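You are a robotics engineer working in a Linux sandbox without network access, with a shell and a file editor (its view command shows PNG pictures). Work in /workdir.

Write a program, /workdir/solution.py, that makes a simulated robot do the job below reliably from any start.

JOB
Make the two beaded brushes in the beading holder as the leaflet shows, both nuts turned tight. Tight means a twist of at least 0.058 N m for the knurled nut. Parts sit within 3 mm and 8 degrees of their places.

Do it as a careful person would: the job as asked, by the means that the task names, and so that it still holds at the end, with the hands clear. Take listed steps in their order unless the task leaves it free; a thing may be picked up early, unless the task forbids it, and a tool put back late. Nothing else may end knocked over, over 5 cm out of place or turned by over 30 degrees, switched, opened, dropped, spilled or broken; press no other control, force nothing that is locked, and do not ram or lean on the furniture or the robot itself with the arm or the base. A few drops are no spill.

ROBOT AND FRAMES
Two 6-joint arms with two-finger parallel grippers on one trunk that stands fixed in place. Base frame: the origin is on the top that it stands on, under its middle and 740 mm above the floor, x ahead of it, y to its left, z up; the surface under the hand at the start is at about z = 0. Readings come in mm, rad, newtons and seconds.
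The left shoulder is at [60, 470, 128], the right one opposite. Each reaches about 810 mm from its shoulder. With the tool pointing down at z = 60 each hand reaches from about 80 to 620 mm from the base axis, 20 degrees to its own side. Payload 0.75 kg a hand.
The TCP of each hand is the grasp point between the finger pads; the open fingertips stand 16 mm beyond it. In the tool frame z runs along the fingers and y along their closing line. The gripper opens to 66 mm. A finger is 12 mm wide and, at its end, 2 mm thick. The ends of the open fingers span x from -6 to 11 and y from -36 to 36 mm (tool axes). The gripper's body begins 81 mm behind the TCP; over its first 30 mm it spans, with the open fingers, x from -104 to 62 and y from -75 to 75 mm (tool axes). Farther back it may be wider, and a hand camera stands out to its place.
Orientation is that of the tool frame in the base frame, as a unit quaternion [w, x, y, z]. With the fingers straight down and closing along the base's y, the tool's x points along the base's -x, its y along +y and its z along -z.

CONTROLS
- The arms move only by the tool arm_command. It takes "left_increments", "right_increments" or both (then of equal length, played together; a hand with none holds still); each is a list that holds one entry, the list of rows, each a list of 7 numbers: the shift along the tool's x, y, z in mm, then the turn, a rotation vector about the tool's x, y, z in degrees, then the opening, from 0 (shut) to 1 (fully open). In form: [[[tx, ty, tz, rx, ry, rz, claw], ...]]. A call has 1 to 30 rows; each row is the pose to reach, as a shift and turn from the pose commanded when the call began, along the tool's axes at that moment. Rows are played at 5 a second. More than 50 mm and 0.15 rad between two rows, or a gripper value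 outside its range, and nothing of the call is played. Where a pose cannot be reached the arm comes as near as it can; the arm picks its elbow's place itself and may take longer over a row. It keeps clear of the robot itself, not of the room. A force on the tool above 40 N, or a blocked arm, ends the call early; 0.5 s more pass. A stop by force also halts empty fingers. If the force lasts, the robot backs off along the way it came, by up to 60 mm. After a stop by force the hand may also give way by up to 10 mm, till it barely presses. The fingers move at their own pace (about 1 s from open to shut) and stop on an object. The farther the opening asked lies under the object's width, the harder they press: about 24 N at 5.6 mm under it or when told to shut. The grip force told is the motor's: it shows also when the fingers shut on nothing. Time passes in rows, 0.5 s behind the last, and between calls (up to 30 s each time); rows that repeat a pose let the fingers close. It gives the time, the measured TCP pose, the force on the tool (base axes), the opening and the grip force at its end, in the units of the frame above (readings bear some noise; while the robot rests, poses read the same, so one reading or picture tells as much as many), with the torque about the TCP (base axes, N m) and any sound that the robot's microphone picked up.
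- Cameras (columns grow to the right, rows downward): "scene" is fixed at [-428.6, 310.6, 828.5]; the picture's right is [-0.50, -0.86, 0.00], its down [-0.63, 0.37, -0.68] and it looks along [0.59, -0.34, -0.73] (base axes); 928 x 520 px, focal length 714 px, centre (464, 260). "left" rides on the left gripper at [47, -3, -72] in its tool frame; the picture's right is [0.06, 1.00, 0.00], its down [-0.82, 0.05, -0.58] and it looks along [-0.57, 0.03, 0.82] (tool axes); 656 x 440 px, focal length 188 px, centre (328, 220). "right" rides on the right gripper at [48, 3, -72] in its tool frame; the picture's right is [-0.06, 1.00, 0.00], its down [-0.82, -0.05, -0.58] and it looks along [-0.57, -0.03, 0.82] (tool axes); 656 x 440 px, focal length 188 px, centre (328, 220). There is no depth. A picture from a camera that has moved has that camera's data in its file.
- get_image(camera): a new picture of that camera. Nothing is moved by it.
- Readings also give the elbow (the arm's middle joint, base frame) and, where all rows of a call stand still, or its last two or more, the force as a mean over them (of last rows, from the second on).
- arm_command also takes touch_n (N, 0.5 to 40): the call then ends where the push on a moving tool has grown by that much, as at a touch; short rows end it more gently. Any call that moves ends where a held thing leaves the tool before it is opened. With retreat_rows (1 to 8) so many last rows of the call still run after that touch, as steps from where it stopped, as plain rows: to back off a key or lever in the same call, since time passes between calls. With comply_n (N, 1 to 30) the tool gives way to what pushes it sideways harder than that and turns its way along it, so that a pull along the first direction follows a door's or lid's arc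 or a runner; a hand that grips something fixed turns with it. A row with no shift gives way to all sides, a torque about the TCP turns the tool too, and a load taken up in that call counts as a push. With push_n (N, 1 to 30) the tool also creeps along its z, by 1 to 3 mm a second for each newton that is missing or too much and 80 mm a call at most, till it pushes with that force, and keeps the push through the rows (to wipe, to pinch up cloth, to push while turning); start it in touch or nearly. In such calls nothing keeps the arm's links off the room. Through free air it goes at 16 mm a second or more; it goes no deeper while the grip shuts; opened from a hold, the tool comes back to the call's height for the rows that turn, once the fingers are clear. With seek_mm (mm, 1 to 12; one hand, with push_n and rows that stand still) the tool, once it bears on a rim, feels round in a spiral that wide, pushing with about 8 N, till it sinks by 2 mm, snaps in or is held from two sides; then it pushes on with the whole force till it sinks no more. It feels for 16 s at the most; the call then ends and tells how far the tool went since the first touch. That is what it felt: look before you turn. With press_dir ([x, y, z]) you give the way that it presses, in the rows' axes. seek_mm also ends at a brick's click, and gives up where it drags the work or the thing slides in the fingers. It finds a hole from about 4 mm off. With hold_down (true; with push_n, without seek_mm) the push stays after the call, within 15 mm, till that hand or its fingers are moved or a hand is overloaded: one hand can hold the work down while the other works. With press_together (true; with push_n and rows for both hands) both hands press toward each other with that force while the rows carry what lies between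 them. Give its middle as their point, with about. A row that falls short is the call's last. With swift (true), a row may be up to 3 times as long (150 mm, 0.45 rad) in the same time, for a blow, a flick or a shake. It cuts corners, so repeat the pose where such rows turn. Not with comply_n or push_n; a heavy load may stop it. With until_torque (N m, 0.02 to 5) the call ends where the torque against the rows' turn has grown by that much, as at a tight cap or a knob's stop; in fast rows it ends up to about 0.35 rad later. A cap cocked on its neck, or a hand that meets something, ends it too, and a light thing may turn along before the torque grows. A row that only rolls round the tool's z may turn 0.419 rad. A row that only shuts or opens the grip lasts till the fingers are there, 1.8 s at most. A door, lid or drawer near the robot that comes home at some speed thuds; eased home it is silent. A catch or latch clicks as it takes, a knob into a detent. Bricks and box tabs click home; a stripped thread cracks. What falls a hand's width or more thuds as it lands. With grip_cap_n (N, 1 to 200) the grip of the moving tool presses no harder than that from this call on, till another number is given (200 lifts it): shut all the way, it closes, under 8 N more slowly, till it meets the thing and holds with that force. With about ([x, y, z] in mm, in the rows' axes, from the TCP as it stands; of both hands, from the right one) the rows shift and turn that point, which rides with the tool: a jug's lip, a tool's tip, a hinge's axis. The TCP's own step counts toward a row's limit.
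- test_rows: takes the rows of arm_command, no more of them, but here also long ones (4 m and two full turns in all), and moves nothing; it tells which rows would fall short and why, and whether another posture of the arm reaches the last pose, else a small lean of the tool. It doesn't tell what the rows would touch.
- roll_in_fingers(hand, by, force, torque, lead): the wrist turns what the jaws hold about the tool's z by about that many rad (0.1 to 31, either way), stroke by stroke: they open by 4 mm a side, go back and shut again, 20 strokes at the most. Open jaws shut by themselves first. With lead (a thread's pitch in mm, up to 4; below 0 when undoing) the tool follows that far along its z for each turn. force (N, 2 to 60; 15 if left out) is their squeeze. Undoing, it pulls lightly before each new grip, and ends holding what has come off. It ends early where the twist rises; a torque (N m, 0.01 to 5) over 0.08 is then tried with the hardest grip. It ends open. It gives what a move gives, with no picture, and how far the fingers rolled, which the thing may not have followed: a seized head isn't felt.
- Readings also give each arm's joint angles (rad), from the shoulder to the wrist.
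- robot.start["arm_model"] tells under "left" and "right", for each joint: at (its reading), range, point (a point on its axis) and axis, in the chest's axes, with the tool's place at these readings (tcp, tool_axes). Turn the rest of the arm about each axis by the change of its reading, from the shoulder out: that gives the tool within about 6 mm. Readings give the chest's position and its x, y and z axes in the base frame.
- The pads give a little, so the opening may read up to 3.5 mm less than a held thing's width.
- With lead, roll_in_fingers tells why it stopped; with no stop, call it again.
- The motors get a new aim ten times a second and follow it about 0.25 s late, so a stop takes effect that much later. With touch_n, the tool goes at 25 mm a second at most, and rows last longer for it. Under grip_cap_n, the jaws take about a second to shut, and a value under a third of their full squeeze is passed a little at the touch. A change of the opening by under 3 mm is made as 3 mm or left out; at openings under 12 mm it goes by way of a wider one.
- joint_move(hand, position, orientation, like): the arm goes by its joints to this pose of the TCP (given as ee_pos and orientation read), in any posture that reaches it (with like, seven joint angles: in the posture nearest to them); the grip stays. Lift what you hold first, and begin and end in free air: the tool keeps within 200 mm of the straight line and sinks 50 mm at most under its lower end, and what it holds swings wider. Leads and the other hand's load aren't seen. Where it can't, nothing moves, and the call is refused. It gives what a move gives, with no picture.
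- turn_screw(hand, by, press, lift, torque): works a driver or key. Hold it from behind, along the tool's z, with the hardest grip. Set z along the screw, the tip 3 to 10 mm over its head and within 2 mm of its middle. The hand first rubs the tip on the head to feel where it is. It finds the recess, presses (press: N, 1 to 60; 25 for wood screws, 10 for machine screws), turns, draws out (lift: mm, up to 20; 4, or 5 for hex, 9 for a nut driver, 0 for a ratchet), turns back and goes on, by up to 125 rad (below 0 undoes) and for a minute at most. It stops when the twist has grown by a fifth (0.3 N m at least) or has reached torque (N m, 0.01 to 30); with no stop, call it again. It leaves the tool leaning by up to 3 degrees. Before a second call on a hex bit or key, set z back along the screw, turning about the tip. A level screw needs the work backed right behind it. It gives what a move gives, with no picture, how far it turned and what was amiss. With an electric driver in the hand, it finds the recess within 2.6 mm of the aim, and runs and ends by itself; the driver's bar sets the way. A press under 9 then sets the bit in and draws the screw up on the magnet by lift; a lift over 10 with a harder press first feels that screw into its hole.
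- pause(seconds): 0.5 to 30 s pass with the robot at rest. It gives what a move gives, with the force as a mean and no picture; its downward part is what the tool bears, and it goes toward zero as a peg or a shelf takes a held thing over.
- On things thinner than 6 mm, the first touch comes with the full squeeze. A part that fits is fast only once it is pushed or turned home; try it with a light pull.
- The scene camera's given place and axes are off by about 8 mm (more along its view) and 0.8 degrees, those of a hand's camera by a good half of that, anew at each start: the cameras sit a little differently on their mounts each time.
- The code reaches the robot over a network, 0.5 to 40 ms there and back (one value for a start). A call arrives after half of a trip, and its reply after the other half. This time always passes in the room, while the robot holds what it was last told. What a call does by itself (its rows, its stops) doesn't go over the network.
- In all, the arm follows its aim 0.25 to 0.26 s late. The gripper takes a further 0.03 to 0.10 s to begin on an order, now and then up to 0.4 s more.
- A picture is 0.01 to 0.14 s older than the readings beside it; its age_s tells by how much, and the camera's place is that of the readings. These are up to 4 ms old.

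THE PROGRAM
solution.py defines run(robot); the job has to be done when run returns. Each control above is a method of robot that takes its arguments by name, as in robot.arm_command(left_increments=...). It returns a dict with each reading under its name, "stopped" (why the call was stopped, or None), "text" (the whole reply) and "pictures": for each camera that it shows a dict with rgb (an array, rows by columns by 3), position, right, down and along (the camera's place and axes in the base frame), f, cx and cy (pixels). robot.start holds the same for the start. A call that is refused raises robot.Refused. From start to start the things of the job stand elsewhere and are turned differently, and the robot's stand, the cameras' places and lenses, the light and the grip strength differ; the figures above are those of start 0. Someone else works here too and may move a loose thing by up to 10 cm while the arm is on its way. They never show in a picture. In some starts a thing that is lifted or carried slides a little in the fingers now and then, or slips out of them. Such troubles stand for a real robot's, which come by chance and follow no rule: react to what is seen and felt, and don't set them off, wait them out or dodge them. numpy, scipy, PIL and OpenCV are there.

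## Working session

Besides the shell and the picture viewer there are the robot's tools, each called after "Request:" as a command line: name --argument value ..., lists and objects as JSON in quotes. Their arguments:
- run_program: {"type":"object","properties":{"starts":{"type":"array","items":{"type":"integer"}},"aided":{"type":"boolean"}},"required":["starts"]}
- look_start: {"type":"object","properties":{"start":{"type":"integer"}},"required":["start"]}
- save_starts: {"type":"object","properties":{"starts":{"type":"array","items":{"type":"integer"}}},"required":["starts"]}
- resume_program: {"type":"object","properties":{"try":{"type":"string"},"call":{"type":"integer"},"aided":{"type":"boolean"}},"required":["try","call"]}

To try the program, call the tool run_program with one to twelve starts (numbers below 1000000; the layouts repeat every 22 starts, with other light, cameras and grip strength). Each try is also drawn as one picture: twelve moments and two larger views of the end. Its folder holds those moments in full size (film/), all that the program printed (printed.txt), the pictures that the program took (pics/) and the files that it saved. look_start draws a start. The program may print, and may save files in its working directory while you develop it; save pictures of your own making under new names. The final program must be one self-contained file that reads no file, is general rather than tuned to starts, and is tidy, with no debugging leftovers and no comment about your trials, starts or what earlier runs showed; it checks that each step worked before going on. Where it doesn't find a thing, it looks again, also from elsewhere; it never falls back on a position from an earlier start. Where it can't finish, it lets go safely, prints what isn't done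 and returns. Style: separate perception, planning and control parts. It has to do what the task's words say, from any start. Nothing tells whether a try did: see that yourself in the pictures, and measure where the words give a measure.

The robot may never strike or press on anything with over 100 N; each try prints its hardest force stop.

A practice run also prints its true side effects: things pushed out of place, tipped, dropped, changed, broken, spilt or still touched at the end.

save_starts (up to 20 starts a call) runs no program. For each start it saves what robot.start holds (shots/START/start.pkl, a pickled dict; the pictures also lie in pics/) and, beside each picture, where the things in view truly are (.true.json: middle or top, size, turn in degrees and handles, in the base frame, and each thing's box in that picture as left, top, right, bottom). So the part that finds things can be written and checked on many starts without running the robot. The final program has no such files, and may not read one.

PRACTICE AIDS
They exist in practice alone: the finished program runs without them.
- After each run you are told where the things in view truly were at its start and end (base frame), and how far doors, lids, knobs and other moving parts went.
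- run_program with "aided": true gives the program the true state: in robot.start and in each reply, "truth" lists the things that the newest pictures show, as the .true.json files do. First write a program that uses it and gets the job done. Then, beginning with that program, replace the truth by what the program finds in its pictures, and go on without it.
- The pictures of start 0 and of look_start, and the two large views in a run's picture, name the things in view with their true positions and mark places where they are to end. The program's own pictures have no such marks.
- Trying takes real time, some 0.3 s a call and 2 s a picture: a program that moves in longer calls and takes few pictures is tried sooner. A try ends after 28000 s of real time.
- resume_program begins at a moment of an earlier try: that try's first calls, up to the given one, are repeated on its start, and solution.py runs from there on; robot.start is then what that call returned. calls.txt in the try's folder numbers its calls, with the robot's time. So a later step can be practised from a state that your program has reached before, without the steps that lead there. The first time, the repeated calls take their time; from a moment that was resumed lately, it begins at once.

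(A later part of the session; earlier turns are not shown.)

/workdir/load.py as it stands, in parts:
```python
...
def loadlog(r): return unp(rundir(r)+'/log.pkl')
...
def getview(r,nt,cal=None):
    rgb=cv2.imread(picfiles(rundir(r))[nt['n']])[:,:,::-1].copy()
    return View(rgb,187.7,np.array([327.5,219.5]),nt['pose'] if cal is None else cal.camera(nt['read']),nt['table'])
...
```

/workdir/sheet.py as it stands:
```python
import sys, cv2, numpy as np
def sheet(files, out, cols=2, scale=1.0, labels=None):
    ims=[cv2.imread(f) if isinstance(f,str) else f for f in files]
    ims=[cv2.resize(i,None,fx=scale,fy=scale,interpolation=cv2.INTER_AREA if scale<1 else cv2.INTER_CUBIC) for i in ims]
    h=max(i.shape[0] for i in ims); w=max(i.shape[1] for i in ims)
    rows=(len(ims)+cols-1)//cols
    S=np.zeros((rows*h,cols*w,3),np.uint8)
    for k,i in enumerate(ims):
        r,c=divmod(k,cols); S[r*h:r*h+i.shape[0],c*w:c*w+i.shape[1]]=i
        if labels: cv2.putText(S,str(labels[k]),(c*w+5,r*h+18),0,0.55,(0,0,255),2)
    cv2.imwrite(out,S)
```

```bash
cd /workdir && cat src/40_paths.py src/42_grasps.py
```

```text
# ======================================================================================================
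# PLANNING: clearance and paths
# ======================================================================================================

def balls(xs, ys, zs, radius):
    """Rows of x, y, z and radius."""
    return grid(xs, ys, zs, radius)


def finger_balls():
    """One finger, with y counted from its gripping face at the tip."""
    profile = np.array([  # z, least x, most x, inner y, outer y
        (-81, -20, 20, 7, 28), (-60, -20, 20, 7, 28), (-40, -25, 30, 5, 27), (-20, -17, 20, 3, 19),
        (0, -7, 13, 1.5, 9), (16, -1, 10, 0, 2.6)], float).T
    rows = []
    for z in (14.7, 10, 4, -4, -14, -26, -42, -62):
        low, high, inner, outer = (np.interp(z, profile[0], column) for column in profile[1:])
        radius = (outer - inner) / 2
        rows.append(balls(np.linspace(low + radius, high - radius, 3), inner + radius, z, radius))
    return np.vstack(rows)


FINGER_BALLS = finger_balls()
BODY_BALLS = np.vstack([
    balls((-22, -5, 12), np.linspace(-63, 63, 8), -87, 17),
    balls((-22, -3), (-12, 12), -117, 25),
    balls((-93, -68), (-10, 10), (-106, -127), 20),
    balls((33, 51), 0, -84, 17),
    balls(0, 0, (-150, -175, -200), 40)])
SUPPORTS = ("board", "rest", "stack")


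def hand_balls(opening):
    finger = FINGER_BALLS + (0, opening / 2, 0, 0)
    return np.vstack([finger, finger * (1, -1, 1, 1), BODY_BALLS])


def link_balls(chain, elbow, wrist):
    """Places and radii of balls that fill the upper arm and the forearm."""
    along = np.linspace(0, 1, 7)[:, None]
    upper = chain.shoulder + (elbow - chain.shoulder)[..., None, :] * along[3:]
    fore = elbow[..., None, :] + (wrist - elbow)[..., None, :] * along[1:-1]
    return np.concatenate([upper, fore], axis=-2), np.r_[[58.0] * 4, [42.0] * 5]


def arm_solids(chain, joints):
    """An arm as an obstacle to the other."""
    elbow, wrist, tool = chain.frames(joints)
    return [cylinder("arm", chain.shoulder, elbow, 65), cylinder("arm", elbow, wrist, 50),
            Solid("arm", tool @ shift(0, 0, -110), (40, 40, 128)), Solid("arm", tool @ shift(-22, 0, -105), (86, 76, 36)),
            Solid("arm", tool @ shift(0, 0, -40), (30, 62, 56))]


@dataclass
class Space:
    """The room that one arm has, with this opening and with a load given as balls in the tool frame."""
    chain: Chain
    solids: list
    opening: float
    load: np.ndarray = field(default_factory=lambda: np.zeros((0, 4)))

    def ball_gaps(self, joints):
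        """For each posture, the gaps of all balls to all solids and, last, to the table; in portions."""
        shape = np.vstack([hand_balls(self.opening), self.load])
        for part in np.array_split(np.nan_to_num(joints).reshape(-1, 6), joints.size // 600 + 1):
            elbow, wrist, tool = self.chain.frames(part)
            links, link_radii = link_balls(self.chain, elbow, wrist)
            points = np.concatenate([carry(tool, shape[:, :3]), links], axis=-2)
            apart = np.concatenate([distances(self.solids, points), points[..., Z:]], axis=-1)
            yield apart - np.r_[shape[:, 3], link_radii][:, None]

    def gaps(self, joints):
        """For each posture, the least gap to each solid and to the table."""
        return np.concatenate([gaps.min(axis=-2) for gaps in self.ball_gaps(joints)]).reshape(joints.shape[:-1] + (-1,))

    def split_gaps(self, joints):
        """The least gap, without and with those of the fingers' ends to whatever a thing may rest on."""
        supports = np.array([solid.name in SUPPORTS for solid in self.solids] + [True])
        ends = np.nonzero(hand_balls(self.opening)[:, Z] > -20)[0]
        rows = []
        for gaps in self.ball_gaps(joints):
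            least = gaps.min(axis=(1, 2))
            gaps[:, ends[:, None], supports] = np.inf
            gaps[:, ends] *= 2.5
            rows.append((gaps.min(axis=(1, 2)), least))
        return [np.concatenate(column).reshape(joints.shape[:-1]) for column in zip(*rows)]

    def clearance(self, joints):
        """The least gap to anything; far below zero for a posture that the arm can't take."""
        return np.where(self.chain.ease(joints) < 0, -999.0, self.gaps(joints).min(axis=-1))


JOINT_LEVERS = np.array([450.0, 450.0, 380.0, 280.0, 280.0, 220.0])


def between(first, second, spacing=14.0):
    """Postures from one to another, straight through the joints' space."""
    return np.linspace(first, second, int(length((second - first) * JOINT_LEVERS) / spacing) + 2)


def straight(chain, first, second, spacing=4.0):
    """Postures that take the tool along a straight line."""
    spin = gap(first, second)[3:]
    count = int(max(length(place(second) - place(first)), 200 * length(spin)) / spacing) + 2
    poses = first @ nudge(np.linspace(np.zeros(6), np.r_[0, 0, 0, spin], count))
    poses[:, :3, 3] = np.linspace(place(first), place(second), count)
    return chain.solve(poses)


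def detours(chain, start, goal):
    """Postures above and beside the direct way, through which a path may lead."""
    direct = chain.tool(np.linspace(start, goal, 5))
    inward = unit((chain.shoulder - place(direct)) * (1, 1, 0))
    poses = [shift(*(inward * pull + UP * lift).T) @ direct for lift, pull in grid((0, 45, 110, 190), (-70, 0, 70, 160))]
    postures = chain.solve(np.concatenate(poses))
    spun = [np.c_[postures[:, :5], np.full(len(postures), end[5])] for end in (start, goal)]
    return np.vstack([postures] + spun)


def plan_path(space, start, goal, margin=22.0):
    """A short path that keeps the margin, but for its ends where these have less; None if there is none."""
    ends = np.array([start, goal])
    end_gaps = space.gaps(ends)

    def is_free(postures):
        from_ends = length((postures[:, None] - ends) * JOINT_LEVERS)[..., None]
        needed = np.minimum(margin, (end_gaps - 1.5 + 0.06 * from_ends).min(axis=1))
        return np.all(space.gaps(postures) >= needed, axis=-1)

    if is_free(between(start, goal)).all():
        return ends
    nodes = detours(space.chain, start, goal)
    nodes = nodes[space.chain.ease(nodes) > 0]
    nodes = np.vstack([ends, nodes[is_free(nodes)]])
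    costs = length((nodes[:, None] - nodes) * JOINT_LEVERS) + 40
    costs[0, 1] = costs[1, 0] = 0
    checked = set()
    for _ in range(400):
        _, previous = dijkstra(costs, indices=1, return_predecessors=True)
        if previous[0] < 0:
            break
        route = [0]
        while route[-1] != 1:
            route.append(previous[route[-1]])
        for a, b in set(zip(route, route[1:])) - checked:
            postures = between(nodes[a], nodes[b])
            free = is_free(postures)
            if not free.all():
                worst = postures[~free][np.sum(~free) // 2]
                costs[passes_near(nodes, worst, 12.0)] = 0
                costs[a, b] = costs[b, a] = 0
                break
            checked.add((a, b))
        else:
            return nodes[route]
    return None


def passes_near(nodes, posture, distance):
    """Which straight ways between two nodes come this near to a posture."""
    offsets = (nodes - posture) * JOINT_LEVERS
    products = offsets @ offsets.T
    own = np.diag(products)
    spans = own[:, None] + own - 2 * products + 1e-6
    along = np.clip((own[:, None] - products) / spans, 0, 1)
    return own[:, None] - 2 * along * (own[:, None] - products) + along ** 2 * spans < distance ** 2


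def tool_down(position, yaw, tilt=0.0):
    """A pose of the tool that points down. Its camera looks toward the heading yaw; a tilt above zero
    swings the fingers that way too, and the body back over the camera's side."""
    position = np.asarray(position, float)
    return on_table(position[..., X], position[..., Y], yaw, position[..., Z]) @ turn(Y, np.pi - tilt)
# ======================================================================================================
# PLANNING: grasps
# ======================================================================================================

HOVER = 42.0
FINGER_ROOM = 14.0
ROD_GRIP_HEIGHTS = (20.0, 27.0)


def solids_of(kind, pose):
    """A loose thing as an obstacle."""
    shape = kind.shape
    if shape is BRUSH:
        return [Solid(kind.name, pose @ shift(z=-HEAD_LENGTH / 2), (8, 13.5, HEAD_LENGTH / 2)),
                Solid(kind.name, pose @ shift(z=COLLAR_HEIGHT / 2), (13.5, 13.5, COLLAR_HEIGHT / 2), True),
                Solid("rod", pose @ shift(z=ROD_TIP / 2), (2, 2, ROD_TIP / 2), True)]
    return [Solid(kind.name, pose, (shape.width / 2, shape.width / 2, shape.height / 2), shape is not CUBE)]


def load_balls(shape, held):
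    """A held thing as balls in the tool frame."""
    if shape is BRUSH:
        own = np.vstack([balls(0, (-5, 5), np.arange(-52, 0, 11), 8), balls(0, 0, np.arange(10, ROD_TIP, 9), 3)])
    else:
        own = balls(0, 0, 0, min(shape.width, shape.height) / 2)
    return np.c_[carry(held, own[:, :3]), own[:, 3]]


def spins(shape, step=15):
    """Turns about its own axis that leave a shape as it is."""
    return turn(Z, np.arange(0, 360, {CUBE: 90, BRUSH: 180}.get(shape, step)) * DEG)


def equivalents(shape, pose):
    """All frames that describe a thing as it lies."""
    if shape not in (CUBE, BRUSH) and abs(pose[Z, Z]) < 0.99:
        pose = pointing(place(pose), axis_of(pose, Z))
    frames = pose @ spins(shape)
    return np.concatenate([frames, frames @ turn(Y, np.pi)]) if shape.bored else frames


def holds(shape):
    """Ways to hold a thing, as its pose in the tool frame, each with a cost."""
    if shape is BRUSH:
        return [(shift(FINGERTIP[X], 0, 9) @ turn(Y, tilt * DEG - np.pi) @ shift(z=-height), abs(abs(tilt) - 48) / 4 + height / 7)
                for tilt in (-62, -55, -48, -41, -34, 34, 41, 48, 55, 62) for height in ROD_GRIP_HEIGHTS]
    result = []
    for tilt in np.array((0, 12, -12, 22, -22, 32, -32, 41, -41, 49, -49)) * DEG:
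        past_middle = min(6.0, (shape.height / 2 - 1.8 - 5 * abs(np.sin(tilt))) / np.cos(tilt))
        along = 0.0 if shape is NUT else FINGERTIP[X]
        result.append((shift(along, 0, FINGERTIP[Z] - max(past_middle, 1.5)) @ turn(Y, tilt - np.pi), abs(tilt) / DEG / 2.5))
    return result


@dataclass
class Transfer:
    """A way to move a thing: how it is held, and the tool's poses on taking it and on setting it down."""
    held: np.ndarray
    take: np.ndarray
    put: np.ndarray
    cost: float


def crowding(space, tools, lifts):
    """A cost for each pose of the tool that is reached straight from above, through the given heights
    over it: infinite where something is in the way, and small where there is room all round."""
    postures = space.chain.solve(shift(z=np.array(lifts)[:, None]) @ tools)
    ease = space.chain.ease(postures).min(axis=0)
    possible = (ease > 0) & (axis_of(tools, Z)[:, Z] < -0.42) & (np.abs(axis_of(tools, Y)[:, Z]) < 0.2)
    possible &= np.ptp(np.nan_to_num(postures), axis=0).max(axis=-1) < 1.2
    costs = np.full(len(tools), np.inf)
    if possible.any():
        body, tips = (gaps.min(axis=0) for gaps in space.split_gaps(postures[:, possible]))
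        costs[possible] = np.where((body > 3) & (tips > 0), 0, np.inf) + np.maximum(22 - body, 0) ** 2 / 12
    return costs + 25 * np.maximum(0.3 - ease, 0)


def plan_transfers(taking, putting, shape, pose, goals, descent, ways=None):
    """Transfers of a thing to any of the goals, cheapest first. Taking and putting are the arm's spaces
    then; descent is how far above the goal the straight way down begins."""
    frames, transfers = equivalents(shape, pose), []
    for held, cost in holds(shape) if ways is None else ways:
        takes, puts = frames @ inverse(held), goals @ inverse(held)
        take_costs = crowding(taking, takes, (0, 14, HOVER))
        if np.isinf(take_costs.min()):
            continue
        put_costs = crowding(putting, puts, np.linspace(0, descent, 4))
        take_joints, put_joints = (np.nan_to_num(taking.chain.solve(tools)) for tools in (takes, puts))
        total = cost + take_costs[:, None] + put_costs + np.abs(take_joints[:, None, 5] - put_joints[:, 5]) * 0.6
        for i, j in enumerate(np.argmin(total, axis=1)):
            if np.isfinite(total[i, j]):
                transfers.append(Transfer(held, takes[i], puts[j], total[i, j]))
    return sorted(transfers, key=lambda transfer: transfer.cost)
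```

```bash
cd /workdir && cat src/50_control.py src/60_bench.py
```

```text
# ======================================================================================================
# CONTROL
# ======================================================================================================

class Interrupted(Trouble):
    """A move has ended before its goal."""


def reading_pose(reading, hand):
    pose = shift(*reading[f"{hand}_ee_pos"])
    pose[:3, :3] = Rotation.from_quat(np.roll(reading[f"{hand}_orientation"], -1)).as_matrix()
    return pose


def timed(chain, postures, speed):
    """Rows along a dense path, at a share of the top speed, with a soft start and a soft end."""
    steps = gap(*(chain.tool(part) for part in (postures[:-1], postures[1:])))
    progress = np.r_[0, np.cumsum(np.maximum(length(steps[:, :3]) / 40, length(steps[:, 3:]) / 0.12) / speed + 1e-9)]
    count = int(np.ceil(progress[-1] + min(1.6, progress[-1])))
    pace = np.minimum(1, 0.35 * np.minimum(np.arange(count), np.arange(count)[::-1]) + 0.3)
    while progress[-1] > pace.sum():
        pace = np.insert(pace, len(pace) // 2, pace.max())
    marks = np.cumsum(pace) / pace.sum() * progress[-1]
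    return np.stack([np.interp(marks, progress, column) for column in postures.T], axis=-1)


class Arm:
    """Moves one arm by its true joint angles. Each joint rests short of its aim, by its sag and by its
    friction against the way it last went; the aim leads by that much, and what is left is learnt."""
    SAG = np.array([0.0, 3.6e-3, 3.0e-3, 0.0, 0.0, 0.0])
    FRICTION = np.array([3.5e-3, 10e-3, 9e-3, 6e-3, 6e-3, 6e-3])
    LOADED_FRICTION = np.array([0.0, 1.3e-3, 1.0e-3, 0.0, 0.0, 0.0])
    STILL = 0.9e-3

    def __init__(self, robot, name):
        self.robot, self.name = robot, name
        start = robot.start
        self.nominal = Chain(start["arm_model"][name], start["chest position"][Z])
        given_seat = inverse(reading_pose(start, name)) @ picture_pose(start["pictures"][name])
        self.calibration = Calibration(self.nominal, given_seat)
        self.chain = self.calibration.chain
        self.table_colour = None
        self.learnt = np.zeros((3, 6))
        self.way = np.zeros(6, int)
        self.take_reading(start)
        self.opening = self.width
        self.aim, self.aim_is_known = self.read, False

    def take_reading(self, reply):
        """The joint angles are refined by the TCP's place, which is told more finely."""
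        self.reply = {key: value for key, value in reply.items() if key != "pictures"}
        joints = np.array(reply[f"{self.name}_joint angles"])[JOINTS]
        position, jacobian = slopes(lambda q: place(self.nominal.tool(q)), joints)
        self.read = joints + np.linalg.pinv(jacobian) @ (reply[f"{self.name}_ee_pos"] - position)
        self.width = reply[f"{self.name}_grip_width"]

    @property
    def joints(self):
        return self.read + self.calibration.error(self.read)

    @property
    def tool(self):
        return self.chain.tool(self.joints)

    def call(self, control, **arguments):
        reply = getattr(self.robot, control)(**arguments)
        self.take_reading(reply)
        return reply

    def look(self):
        picture = self.robot.get_image(camera=self.name)["pictures"][self.name]
        view = View.of(picture, self.calibration.camera(self.read), self.table_colour)
        self.table_colour = view.table
        return view

    def lead(self, joints, way):
        weight = self.chain.weight(joints)
        friction = self.FRICTION + self.LOADED_FRICTION * np.abs(weight)
        return -self.SAG * weight + way * friction + self.learnt[way, np.arange(6)]

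    def lose_aim(self):
        self.aim, self.aim_is_known = self.read, False
        self.way = np.zeros(6, int)

    def restore_aim(self):
        """In free air: commands a pose outright, so that increments count from a known one again."""
        if not self.aim_is_known:
            self.aim = self.read + self.lead(self.read, self.way)
            pose = self.nominal.tool(self.aim)
            self.call("joint_move", hand=self.name, position=place(pose).tolist(),
                      orientation=np.roll(Rotation.from_matrix(pose[:3, :3]).as_quat(), 1).tolist(),
                      like=np.insert(self.aim, 2, 0.0).tolist())
            self.aim_is_known = True

    def increments(self, aims, base):
        steps = gap(self.chain.tool(base), self.chain.tool(aims))
        for before, step in zip(steps, steps[1:]):
            other_way = step[3:] - 2 * np.pi * unit(step[3:])
            step[3:] = min((step[3:], other_way), key=lambda spin: length(spin - before[3:]))
        claw = np.full(len(steps), np.clip(self.opening / FULL_OPENING, 0, 1))
        return {f"{self.name}_increments": [np.c_[steps[:, :3], steps[:, 3:] / DEG, claw].tolist()]}

    def send(self, aims, **options):
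        """Plays rows of aims, each call of them within half a turn of its start."""
        aims = self.within_row_limits(aims)
        for part in np.array_split(aims, (len(aims) - 1) // 24 + 1):
            reply = self.call("arm_command", **self.increments(part, self.aim), **options)
            self.aim = part[-1]
            if reply["stopped"] or "out of reach" in reply["text"]:
                self.lose_aim()
                raise Interrupted(reply["stopped"] or "out of reach")

    def within_row_limits(self, aims):
        rows = [self.aim]
        for aim in aims:
            step = gap(*self.chain.tool(np.array([rows[-1], aim])))
            count = int(max(length(step[:3]) / 47, length(step[3:]) / 0.14)) + 1
            rows.extend(np.linspace(rows[-1], aim, count + 1)[1:])
        return np.array(rows[1:])

    def follow(self, postures, learn=True, **options):
        """Plays one row for each posture. Leave learn off where the tool may touch something."""
        wanted = self.calibration.as_read(postures)
        ways, anchor, way = [], self.read.copy(), np.zeros(6, int)
        for row in wanted:
            moves = np.abs(row - anchor) > self.STILL
            way = np.where(moves, np.sign(row - anchor), way).astype(int)
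            anchor = np.where(moves, row, anchor)
            ways.append(way)
        self.send(wanted + self.lead(wanted, np.array(ways)), **options)
        self.way = way
        if learn and self.aim_is_known:
            self.learnt[way, np.arange(6)] += np.clip(wanted[-1] - self.read, -0.012, 0.012) * np.abs(way) * (0.8 if len(postures) < 3 else 0.3)
            self.learnt[0] = self.learnt[1:].mean(axis=0)

    def travel(self, path, speed=1.0):
        self.restore_aim()
        legs = [timed(self.chain, between(a, b, 4.0), speed) for a, b in zip(path, path[1:])]
        self.follow(np.vstack(legs))

    def glide(self, goal, speed=0.4, learn=True, **options):
        """Takes the tool straight to a pose."""
        postures = straight(self.chain, self.tool, goal)
        if np.isnan(postures).any() or np.abs(np.diff(postures, axis=0)).max() > 0.5:
            raise Interrupted("out of reach")
        self.follow(timed(self.chain, postures, speed), learn, **options)

    def miss(self, goal):
        """How far the fingertips are from where a pose puts them, in base axes."""
        return (carry(goal, [FINGERTIP]) - carry(self.tool, [FINGERTIP]))[0]

    def settle(self, goal, across=0.6, upright=1.5, tries=5):
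        """Corrects the tool until it is at a pose; tells whether it got there."""
        for attempt in range(tries + 1):
            miss = self.miss(goal)
            if length(miss[:2]) <= across and abs(miss[Z]) <= upright:
                return True
            if attempt < tries:
                self.follow(self.chain.solve(goal)[None])
        return False

    def grip(self, opening, **options):
        """Sets the opening and waits for the fingers; gives the width that they come to."""
        self.opening = opening
        self.send(self.aim[None], **options)
        return self.width

    def refuses(self, postures):
        """Whether the robot itself would fall short on a way through these postures."""
        aims = self.calibration.as_read(postures)
        return "fall short" in str(self.robot.test_rows(**self.increments(aims, self.aim)))
# ======================================================================================================
# JOB
# ======================================================================================================

class Bench:
    """The two arms and what is known of the table."""

    def __init__(self, robot):
        self.robot = robot
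        self.arms = {name: Arm(robot, name) for name in ("left", "right")}
        self.station = self.leaflet = self.surveyor = None
        self.open_sockets = True

    # ---- what is in the way

    def other(self, arm):
        return next(each for each in self.arms.values() if each is not arm)

    def furniture(self):
        feet = [solid.moved(shift(*arm.chain.shoulder[:2])) for arm in self.arms.values() for solid in ARM_FOOT]
        station = [solid.moved(self.station) for solid in (*WOODWORK, *FITTINGS)]
        return station + [solid.moved(self.leaflet) for solid in LEAFLET] + list(POST) + feet

    def space(self, arm, opening=None):
        other = self.other(arm)
        solids = self.furniture() + arm_solids(other.chain, other.joints)
        return Space(arm.chain, solids, arm.opening if opening is None else opening)

    def go(self, arm, goal, speed=1.0):
        path = plan_path(self.space(arm), arm.joints, goal)
        if path is None:
            raise Trouble(f"the {arm.name} arm finds no way")
        arm.travel(path, speed)

    def park(self, arm):
        side = np.sign(arm.chain.shoulder[Y])
        self.go(arm, arm.chain.solve(tool_down(arm.chain.shoulder * (1, 1, 0) + (220, -20 * side, 230), 0.0)))

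    # ---- getting to know the table

    def scene(self):
        picture = self.robot.get_image(camera="scene")["pictures"]["scene"]
        return View.of(picture, picture_pose(picture))

    def find_furniture(self):
        scene = self.scene()
        self.station, _ = find_station([scene])
        self.leaflet, _ = find_leaflet([scene], self.station)
        self.surveyor = Surveyor(self.station, {name: arm.calibration for name, arm in self.arms.items()})

    def calibrate(self, arm):
        """Looks at the station from several postures and gives the pictures with the joints' readings."""
        side = np.sign(carry(inverse(self.station), [arm.chain.shoulder])[0, Y])
        shots = []
        for along, height, yaw, tilt in CALIBRATION_VIEWS:
            middle = carry(self.station, [(0, side * along, height)])[0]
            mirror = np.sign(arm.chain.shoulder[Y])
            yaw = heading(middle - arm.chain.shoulder) + mirror * yaw
            poses = np.array([tool_down(middle + offset, yaw, tilt) for offset in VIEW_SHIFTS])
            postures = arm.chain.solve(poses)
            roomy = self.space(arm).clearance(postures) > 40
            if not roomy.any():
                continue
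            self.go(arm, postures[np.argmax(roomy)])
            view = arm.look()
            fix = fix_camera(view, *self.surveyor.expect(arm.name, arm.read), self.open_sockets)
            if fix:
                self.surveyor.add(arm.name, arm.read, fix)
                self.leaflet = self.surveyor.station() @ inverse(self.station) @ self.leaflet
                self.station = self.surveyor.station()
            shots.append((arm, arm.read, view))
        return shots


# Along the station toward the arm, the TCP's height, the yaw from the arm's own heading, and the tilt.
CALIBRATION_VIEWS = [(along, height, yaw * DEG, tilt * DEG) for along, height, yaw, tilt in (
    (230, 210, 0, -10), (230, 150, 70, -15), (150, 160, 140, -10), (60, 170, 70, 5), (30, 180, 0, -5),
    (170, 130, 0, 25), (130, 150, -70, 10), (120, 170, -130, -10), (150, 150, 0, -30), (260, 80, 0, 0))]
VIEW_SHIFTS = sorted(grid((0, -30, 30, -60, 60), (0, -40, 40), (0, 30, 60, 100)), key=length)
```

```bash
cd /workdir && cat build.py devhook.py e4.py load.py; ls runs runs/012_start4 runs/012_start4/pics | head -120; cat runs/012_start4/log.txt | tail -60
```

```text
"""python build.py [dev experiment file]"""
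import glob, sys
text='\n\n'.join(open(f).read() for f in sorted(glob.glob('/workdir/src/*.py')))
if len(sys.argv)>1: text+=open('/workdir/devhook.py').read()+'\n'+''.join(open(f).read() for f in sys.argv[1:])
compile(text,'solution.py','exec'); open('/workdir/solution.py','w').write(text); print(len(text.split('\n')),'lines')


# ---------------------------------------------------------------- dev only
import pickle, time, sys, traceback, io
np.set_printoptions(precision=2, suppress=True, linewidth=190)
_LOG = open('log.txt', 'w')
def log(*a):
    print(f'[{_D.n} {_D.clock:.0f}s]', *a, file=_LOG, flush=True)
class _Dev:
    n = 0; clock = 0; calls = []; notes = []; truth = {}
_D = _Dev()
class _Proxy:
    def __init__(s, r):
        s._r = r; s.start = r.start; s.Refused = r.Refused
        _D.calls.append(('start', None, s._slim(r.start)))
    def _slim(s, o):
        o = dict(o)
        if 'pictures' in o: o['pictures'] = {c: {k: v for k, v in p.items() if k != 'rgb'} for c, p in o['pictures'].items()}
        for t in o.get('truth') or []: _D.truth[t['name']] = t
        return o
    def __getattr__(s, name):
        if name.startswith('_'): raise AttributeError(name)
        def f(**k):
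            _D.n += 1
            o = getattr(s._r, name)(**k)
            _D.calls.append((name, k, s._slim(o))); _D.clock = o.get('clock', _D.clock)
            if o.get('stopped'): log('STOPPED', name, o['stopped'])
            if name not in ('get_image', 'test_rows'):
                for l in o['text'].split('\n'):
                    if not l.startswith(('left_', 'right_', 'chest', 'clock', 'left joints allow', 'right joints allow', 'truth')) and l.strip(): log('TEXT', name, l[:300])
            return o
        return f
class _P(pickle.Pickler):
    def persistent_id(s, o):
        if isinstance(o, _Proxy): return ('robot',)
        if isinstance(o, type) and globals().get(o.__name__) is o and o.__module__ == __name__: return ('class', o.__name__)
    def reducer_override(s, o):
        if isinstance(o, View): return View, (o.rgb, o.focal, o.centre, o.pose, o.table)
        return NotImplemented
class _U(pickle.Unpickler):
    def persistent_load(s, p): return _D.proxy if p[0] == 'robot' else globals()[p[1]]
def dump(o, f):
    with open(f, 'wb') as h: _P(h).dump(o)
def note(kind, **k):
    _D.notes.append(dict(kind=kind, n=_D.n, **k))
def checkpoint(job, name):
    dump((job, _D.n), f'ck_{name}.pkl'); log('CHECKPOINT', name, 'call', _D.n)
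def restore(path):
    job, _D.n = _U(open(path, 'rb')).load(); return job
def _wrap(cls, name, after):
    f = cls[name] if isinstance(cls, dict) else getattr(cls, name)
    def g(*a, **k):
        r = f(*a, **k); after(r, *a, **k); return r
    if isinstance(cls, dict): cls[name] = g
    else: setattr(cls, name, g)
_wrap(Arm, 'look', lambda v, a: note('view', hand=a.name, read=a.read.copy(), pose=v.pose, table=v.table, width=a.width, tool=a.tool))
_wrap(Arm, 'follow', lambda r, a, P, learn=True, **k: note('follow', hand=a.name, read=a.read.copy(), aim=a.aim.copy(), way=a.way.copy(), known=a.aim_is_known, learn=learn, rows=len(P), err=P[-1] - a.joints, miss=a.miss(a.chain.tool(P[-1])), weight=a.chain.weight(a.read)))
_real_run = globals().get('run')
def run(robot):
    _D.proxy = _Proxy(robot); t = time.time()
    try:
        dev_main(_D.proxy)
    except BaseException:
        traceback.print_exc(file=_LOG); _LOG.flush(); print(traceback.format_exc()[-700:])
    finally:
        dump((_D.calls, _D.notes), 'log.pkl'); print(f'calls {_D.n} clock {_D.clock:.0f} real {time.time() - t:.0f}')
def show(T): return f'{place(T).round(1)} yaw {heading(-axis_of(T,0))/DEG:.0f} slant {180-slant(axis_of(T,2))/DEG:.0f}'
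def tr(name):
    return {k:_D.truth[name][k] for k in ('centre','yaw','tilt')}
def dev_main(robot):
    b=Bench(robot); b.find_furniture()
    L,R=b.arms['left'],b.arms['right']
    b.park(R); b.calibrate(L); b.park(L); b.calibrate(R)
    checkpoint(b,'cal')
    brushes(b)
def brushes(b):
    L,R=b.arms['left'],b.arms['right']; extra=[]
    poses={'left':b.station@shift(-.5,-197,26)@turn(Y,np.pi/2),'right':b.station@shift(-.5,-273,26)@turn(Y,np.pi/2)}
    base=b.furniture
    for side in ('right','left'):
        kind=KINDS[RECIPE[side][0]]; pose=poses[side]; goal=b.station@shift(0,SOCKET_Y[side],HOLDER_TOP)
        oth='left' if side=='right' else 'right'
        extra=solids_of(kind,poses[oth]); b.furniture=lambda:base()+extra
        sp=b.space(R,20.); tk=replace(sp,solids=sp.solids+solids_of(kind,pose))
        P=plan_transfers(tk,replace(sp,solids=sp.solids+solids_of(kind,goal)),BRUSH,pose,goal@spins(BRUSH),HEAD_LENGTH+15)
        for t in P[:6]: log(round(t.cost,1),show(t.take),show(t.put))
        t=P[0]; R.opening=30.
        b.go(R,R.chain.solve(shift(z=HOVER)@t.take)); v=R.look(); m=find_brush([v],kind,pose); note('brush',match=m)
        log('fit',gap(pose,m.pose)*[1,1,1,57,57,57],m.outline)
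        take=m.pose@inverse(pose)@t.take if 0 else shift(*(place(m.pose)-place(pose))*[1,1,0])@t.take
        R.opening=20.; R.glide(shift(z=8)@take); R.glide(take,.2); log('miss',R.miss(take),R.settle(take,1.,1.2),R.miss(take))
        held=inverse(R.tool)@shift(*(place(m.pose)-place(pose))*[1,1,0])@pose; held=held if axis_of(held,1)@axis_of(t.held,1)>0 else held@turn(Z,np.pi)
        R.look(); log('width',R.grip(0.),R.reply['right_gripper_force']); R.look()
        R.glide(shift(z=HOVER+10)@take,.3); v=R.look(); m=find_held(v.seen_from(R.tool),BRUSH,held); note('held',match=m)
        log('held',gap(held,m.pose)*[1,1,1,57,57,57],m.outline,R.width,tr(kind.name))
        put=t.put@t.held@inverse(held)
        path=plan_path(replace(b.space(R),load=load_balls(BRUSH,held)),R.joints,R.chain.solve(shift(z=HEAD_LENGTH+25)@put)); R.travel(path,.8)
        R.glide(shift(z=HEAD_LENGTH+6)@put,.2); log('miss',R.miss(shift(z=HEAD_LENGTH+6)@put),R.settle(shift(z=HEAD_LENGTH+6)@put),R.miss(shift(z=HEAD_LENGTH+6)@put))
        v=R.look(); m=find_held(v.seen_from(R.tool),BRUSH,held); note('held',match=m); log('held',gap(held,m.pose)*[1,1,1,57,57,57],m.outline,R.width,tr(kind.name))
        for z in (40,20,8,-1):
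            R.glide(shift(z=z)@put,.2,learn=False); R.look(); log(z,'miss',R.miss(shift(z=z)@put),R.reply['right_wrist_force'],tr(kind.name))
        R.grip(24.); R.look(); log(tr(kind.name)); R.glide(shift(z=85)@put); R.look(); log(tr(kind.name))
        poses[side]=goal
    del b.furniture
    checkpoint(b,'brushes')
"""dev: exec the sources into one namespace"""
import glob, sys, types, pickle, json
m=types.ModuleType('sol'); sys.modules['sol']=m
for f in sorted(glob.glob('/workdir/src/*.py')): exec(compile(open(f).read(),f,'exec'),m.__dict__)
globals().update({k:v for k,v in m.__dict__.items() if not k.startswith('__')})
from sheet import sheet
np.set_printoptions(precision=2,suppress=True,linewidth=190)
class U(pickle.Unpickler):
    def find_class(s,mod,name):
        if mod.split('.')[0] not in('numpy','builtins','collections','scipy','copyreg') and name in m.__dict__: return m.__dict__[name]
        return super().find_class(mod,name)
def unp(f): return U(open(f,'rb')).load()
def truth0(s):
    th={}
    for f in glob.glob(f'/workdir/shots/{s}/pics/*.true.json'):
        for t in json.load(open(f))['things']: th[t['name'],tuple(t['centre'])]=t
    return list(th.values())
class U2(pickle.Unpickler):
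    def persistent_load(s,p): return None if p[0]=='robot' else m.__dict__[p[1]]
def unp(f): return U2(open(f,'rb')).load()
def rundir(r):
    return r if '/' in r else sorted(glob.glob(f'/workdir/runs/*_start{r}' if r.isdigit() else f'/workdir/runs/{r}'))[-1]
def loadlog(r): return unp(rundir(r)+'/log.pkl')
import functools
@functools.cache
def picfiles(d):
    calls,notes=unp(d+'/log.pkl'); files=sorted((f for f in glob.glob(d+'/pics/*.png') if not f.split('/')[-1].startswith('000')),key=lambda f:int(f.split('/')[-1].split('_')[0]))
    hand=[f for f in files if 'scene' not in f]; V=[n for n in notes if n['kind']=='view']
    return {n['n']:f for n,f in zip(V[::-1],hand[::-1])} if len(hand)>=len(V) else {n['n']:f for n,f in zip(V,hand)}
def getview(r,nt,cal=None):
    rgb=cv2.imread(picfiles(rundir(r))[nt['n']])[:,:,::-1].copy()
    return View(rgb,187.7,np.array([327.5,219.5]),nt['pose'] if cal is None else cal.camera(nt['read']),nt['table'])
def crop(v,u,h=32,s=2,pts=(),gamma=1):
    x,y=np.int32(np.round(u)); im=cv2.resize(cv2.copyMakeBorder(v.rgb[:,:,::-1],200,200,200,200,0)[y+200-h:y+201+h,x+200-h:x+201+h],None,fx=s,fy=s,interpolation=cv2.INTER_CUBIC)
    if gamma!=1: im=np.uint8(255*(im/255)**gamma)
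    for P,c in pts:
        for p in np.reshape(P,(-1,2)):
            if np.isfinite(p).all(): cv2.circle(im,np.int32(((p-[x-h,y-h]+.5)*s-.5)*16),12,c,-1,cv2.LINE_AA,4)
    return im
runs:
003_start4
004_start4
005_start26
005_start4
006_start4
007_start4
008_start4
009_start4
010_start14
010_start21
010_start3
010_start7
011_start4
012_start4

runs/012_start4:
calls.txt
ck_brushes.pkl
ck_cal.pkl
film
film.png
log.pkl
log.txt
pics
printed.txt
solution.py

runs/012_start4/pics:
000_left.json
000_left.png
000_right.json
000_right.png
000_scene.json
000_scene.png
001_scene.json
001_scene.png
007_left.json
007_left.png
009_left.json
009_left.png
012_left.json
012_left.png
014_left.json
014_left.png
017_left.json
017_left.png
019_left.json
019_left.png
022_left.json
022_left.png
024_left.json
024_left.png
027_left.json
027_left.png
029_left.json
029_left.png
033_right.json
033_right.png
036_right.json
036_right.png
038_right.json
038_right.png
041_right.json
041_right.png
043_right.json
043_right.png
046_right.json
046_right.png
048_right.json
048_right.png
051_right.json
051_right.png
053_right.json
053_right.png
056_right.json
056_right.png
059_right.json
059_right.png
062_right.json
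062_right.png
064_right.json
064_right.png
067_right.json
067_right.png
078_right.json
078_right.png
080_right.json
080_right.png
082_right.json
082_right.png
084_right.json
084_right.png
087_right.json
087_right.png
089_right.json
089_right.png
091_right.json
091_right.png
095_right.json
095_right.png
099_right.json
099_right.png
101_right.json
101_right.png
103_right.json
103_right.png
110_right.json
110_right.png
112_right.json
112_right.png
114_right.json
114_right.png
116_right.json
116_right.png
118_right.json
118_right.png
121_right.json
121_right.png
123_right.json
[45 69s] CHECKPOINT cal call 45
[45 69s] 10.2 [ 194.  -323.7   32.1] yaw -0 slant 28 [161.  -92.7  95.4] yaw -0 slant 62
[45 69s] 10.6 [ 201.  -323.7   32.1] yaw -0 slant 28 [161.  -92.7 102.4] yaw -0 slant 62
[45 69s] 11.0 [ 194.  -323.7   35.8] yaw 180 slant 28 [157.2 -92.7  95.3] yaw 180 slant 62
[45 69s] 11.8 [ 194.7 -323.7   31.1] yaw -0 slant 35 [161.9 -92.7  96. ] yaw -0 slant 55
[45 69s] 11.8 [ 188.2 -323.7   35.7] yaw 180 slant 35 [157.4 -92.7  89.5] yaw 180 slant 55
[45 69s] 12.6 [ 187.  -323.7   35.8] yaw 180 slant 28 [157.2 -92.7  88.3] yaw 180 slant 62
[47 72s] fit [-0.36 -0.56 -0.19  0.12 -0.83  2.49] 0.6075538050050003
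[49 75s] miss [ 0.11 -0.07  0.46] True [ 0.11 -0.07  0.46]
[51 76s] width 2.3 32.9
[54 78s] held [-1.19  0.08  1.46  0.12  1.44  0.43] 0.4896310315913084 2.3 {'centre': [173.0, -323.0, 78.0], 'yaw': -90.0, 'tilt': 90}
[62 89s] miss [0.48 1.03 1.13] False [ 0.52  0.53 -0.14]
[63 89s] held [ 2.24 -0.04 -2.14  0.31 -1.6   0.19] 0.2543211344463775 2.7 {'centre': [165.0, -92.0, 142.0], 'yaw': -86.0, 'tilt': 2}
[65 91s] 40 miss [ 0.53 -0.56 -1.08] [-1.2, 1.2, 3.7] {'centre': [165.0, -91.0, 117.0], 'yaw': -86.0, 'tilt': 1}
[67 93s] 20 miss [ 0.62 -0.61 -0.97] [-2.5, 1.7, 3.1] {'centre': [165.0, -91.0, 96.0], 'yaw': -86.0, 'tilt': 1}
[69 94s] 8 miss [ 0.18 -0.84 -0.54] [-0.2, 0.3, 3.2] {'centre': [165.0, -91.0, 84.0], 'yaw': -86.0, 'tilt': 1}
[71 95s] -1 miss [ 0.17 -0.67 -1.3 ] [-1.6, -0.7, 5.6] {'centre': [165.0, -91.0, 76.0], 'yaw': -86.0, 'tilt': 1}
[73 96s] {'centre': [165.0, -91.0, 76.0], 'yaw': -86.0, 'tilt': 0}
[75 99s] {'centre': [165.0, -91.0, 76.0], 'yaw': -86.0, 'tilt': 0}
[75 99s] 13.2 [ 188.2 -247.7   35.7] yaw 180 slant 35 [176.8  -8.7  89.5] yaw -0 slant 55
[75 99s] 14.4 [ 195.2 -247.7   35.7] yaw 180 slant 35 [176.8  -8.7  96.5] yaw -0 slant 55
[75 99s] 14.8 [ 189.4 -247.7   35.4] yaw 180 slant 42 [176.5  -8.7  90.6] yaw -0 slant 48
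[75 99s] 14.9 [ 194.1 -247.7   35.8] yaw 180 slant 28 [176.9  -8.7  95.3] yaw -0 slant 62
[75 99s] 15.0 [ 194.1 -247.7   32.1] yaw -0 slant 28 [173.2  -8.7  95.4] yaw 180 slant 62
[75 99s] 15.4 [ 194.8 -247.7   31.1] yaw -0 slant 35 [172.2  -8.7  96. ] yaw 180 slant 55
[78 108s] fit [ 2.21 -0.25 -0.49 -0.08  3.26  1.96] 0.4479473065285774
[80 110s] miss [-0.6   0.07 -0.22] True [-0.6   0.07 -0.22]
[82 111s] width 2.3 32.9
[85 113s] held [-0.99  0.05 -0.67  0.2  -1.03  0.13] 0.41115386501864604 2.3 {'centre': [175.0, -248.0, 77.0], 'yaw': -90.0, 'tilt': 89}
[89 124s] miss [-1.08  1.3   0.11] True [-0.01  0.51  0.17]
[90 124s] held [ 0.43  0.1   8.86  0.18  0.51 -0.04] 0.16715160771517407 2.3 {'centre': [165.0, -8.0, 142.0], 'yaw': 90.0, 'tilt': 0}
[92 126s] 40 miss [-0.71 -0.04  1.5 ] [0.6, 0.1, 1.9] {'centre': [166.0, -7.0, 115.0], 'yaw': 90.0, 'tilt': 1}
[94 128s] 20 miss [-0.46  0.15  0.82] [1.2, 1.8, 2.7] {'centre': [165.0, -8.0, 95.0], 'yaw': 90.0, 'tilt': 0}
[96 129s] 8 miss [-0.18 -0.15  1.22] [0.9, 1.8, 2.8] {'centre': [165.0, -7.0, 83.0], 'yaw': 90.0, 'tilt': 0}
[98 130s] -1 miss [-0.07 -0.25 -0.22] [3.0, 4.1, 5.4] {'centre': [165.0, -7.0, 76.0], 'yaw': 90.0, 'tilt': 0}
[100 132s] {'centre': [165.0, -7.0, 76.0], 'yaw': 90.0, 'tilt': 0}
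[102 134s] {'centre': [165.0, -7.0, 76.0], 'yaw': 90.0, 'tilt': 0}
[102 134s] CHECKPOINT brushes call 102
```

```bash
cd /workdir && cat sheet.py && cat > t9.py <<'E'
from load import *
r='012_start4'; calls,notes=loadlog(r)
V=[n for n in notes if n['kind']=='view']
print([n['n'] for n in V])
ims=[]
for n in V:
    if n['n'] in (47,50,52,54,63,69,73,75,78,85,90,102):
        v=getview(r,n); im=v.rgb[:,:,::-1].copy(); cv2.putText(im,str(n['n']),(10,30),0,1,(255,255,255),2); ims.append(im)
cv2.imwrite('v/a.png',np.vstack([np.hstack(ims[i:i+3]) for i in range(0,12,3)]))
E
python t9.py
```

```text
import sys, cv2, numpy as np
def sheet(files, out, cols=2, scale=1.0, labels=None):
    ims=[cv2.imread(f) if isinstance(f,str) else f for f in files]
    ims=[cv2.resize(i,None,fx=scale,fy=scale,interpolation=cv2.INTER_AREA if scale<1 else cv2.INTER_CUBIC) for i in ims]
    h=max(i.shape[0] for i in ims); w=max(i.shape[1] for i in ims)
    rows=(len(ims)+cols-1)//cols
    S=np.zeros((rows*h,cols*w,3),np.uint8)
    for k,i in enumerate(ims):
        r,c=divmod(k,cols); S[r*h:r*h+i.shape[0],c*w:c*w+i.shape[1]]=i
        if labels: cv2.putText(S,str(labels[k]),(c*w+5,r*h+18),0,0.55,(0,0,255),2)
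    cv2.imwrite(out,S)
[6, 8, 10, 12, 14, 16, 18, 20, 22, 24, 27, 29, 31, 33, 35, 37, 39, 41, 43, 45, 47, 50, 52, 54, 63, 65, 67, 69, 71, 73, 75, 78, 81, 83, 85, 90, 92, 94, 96, 98, 100, 102]
```

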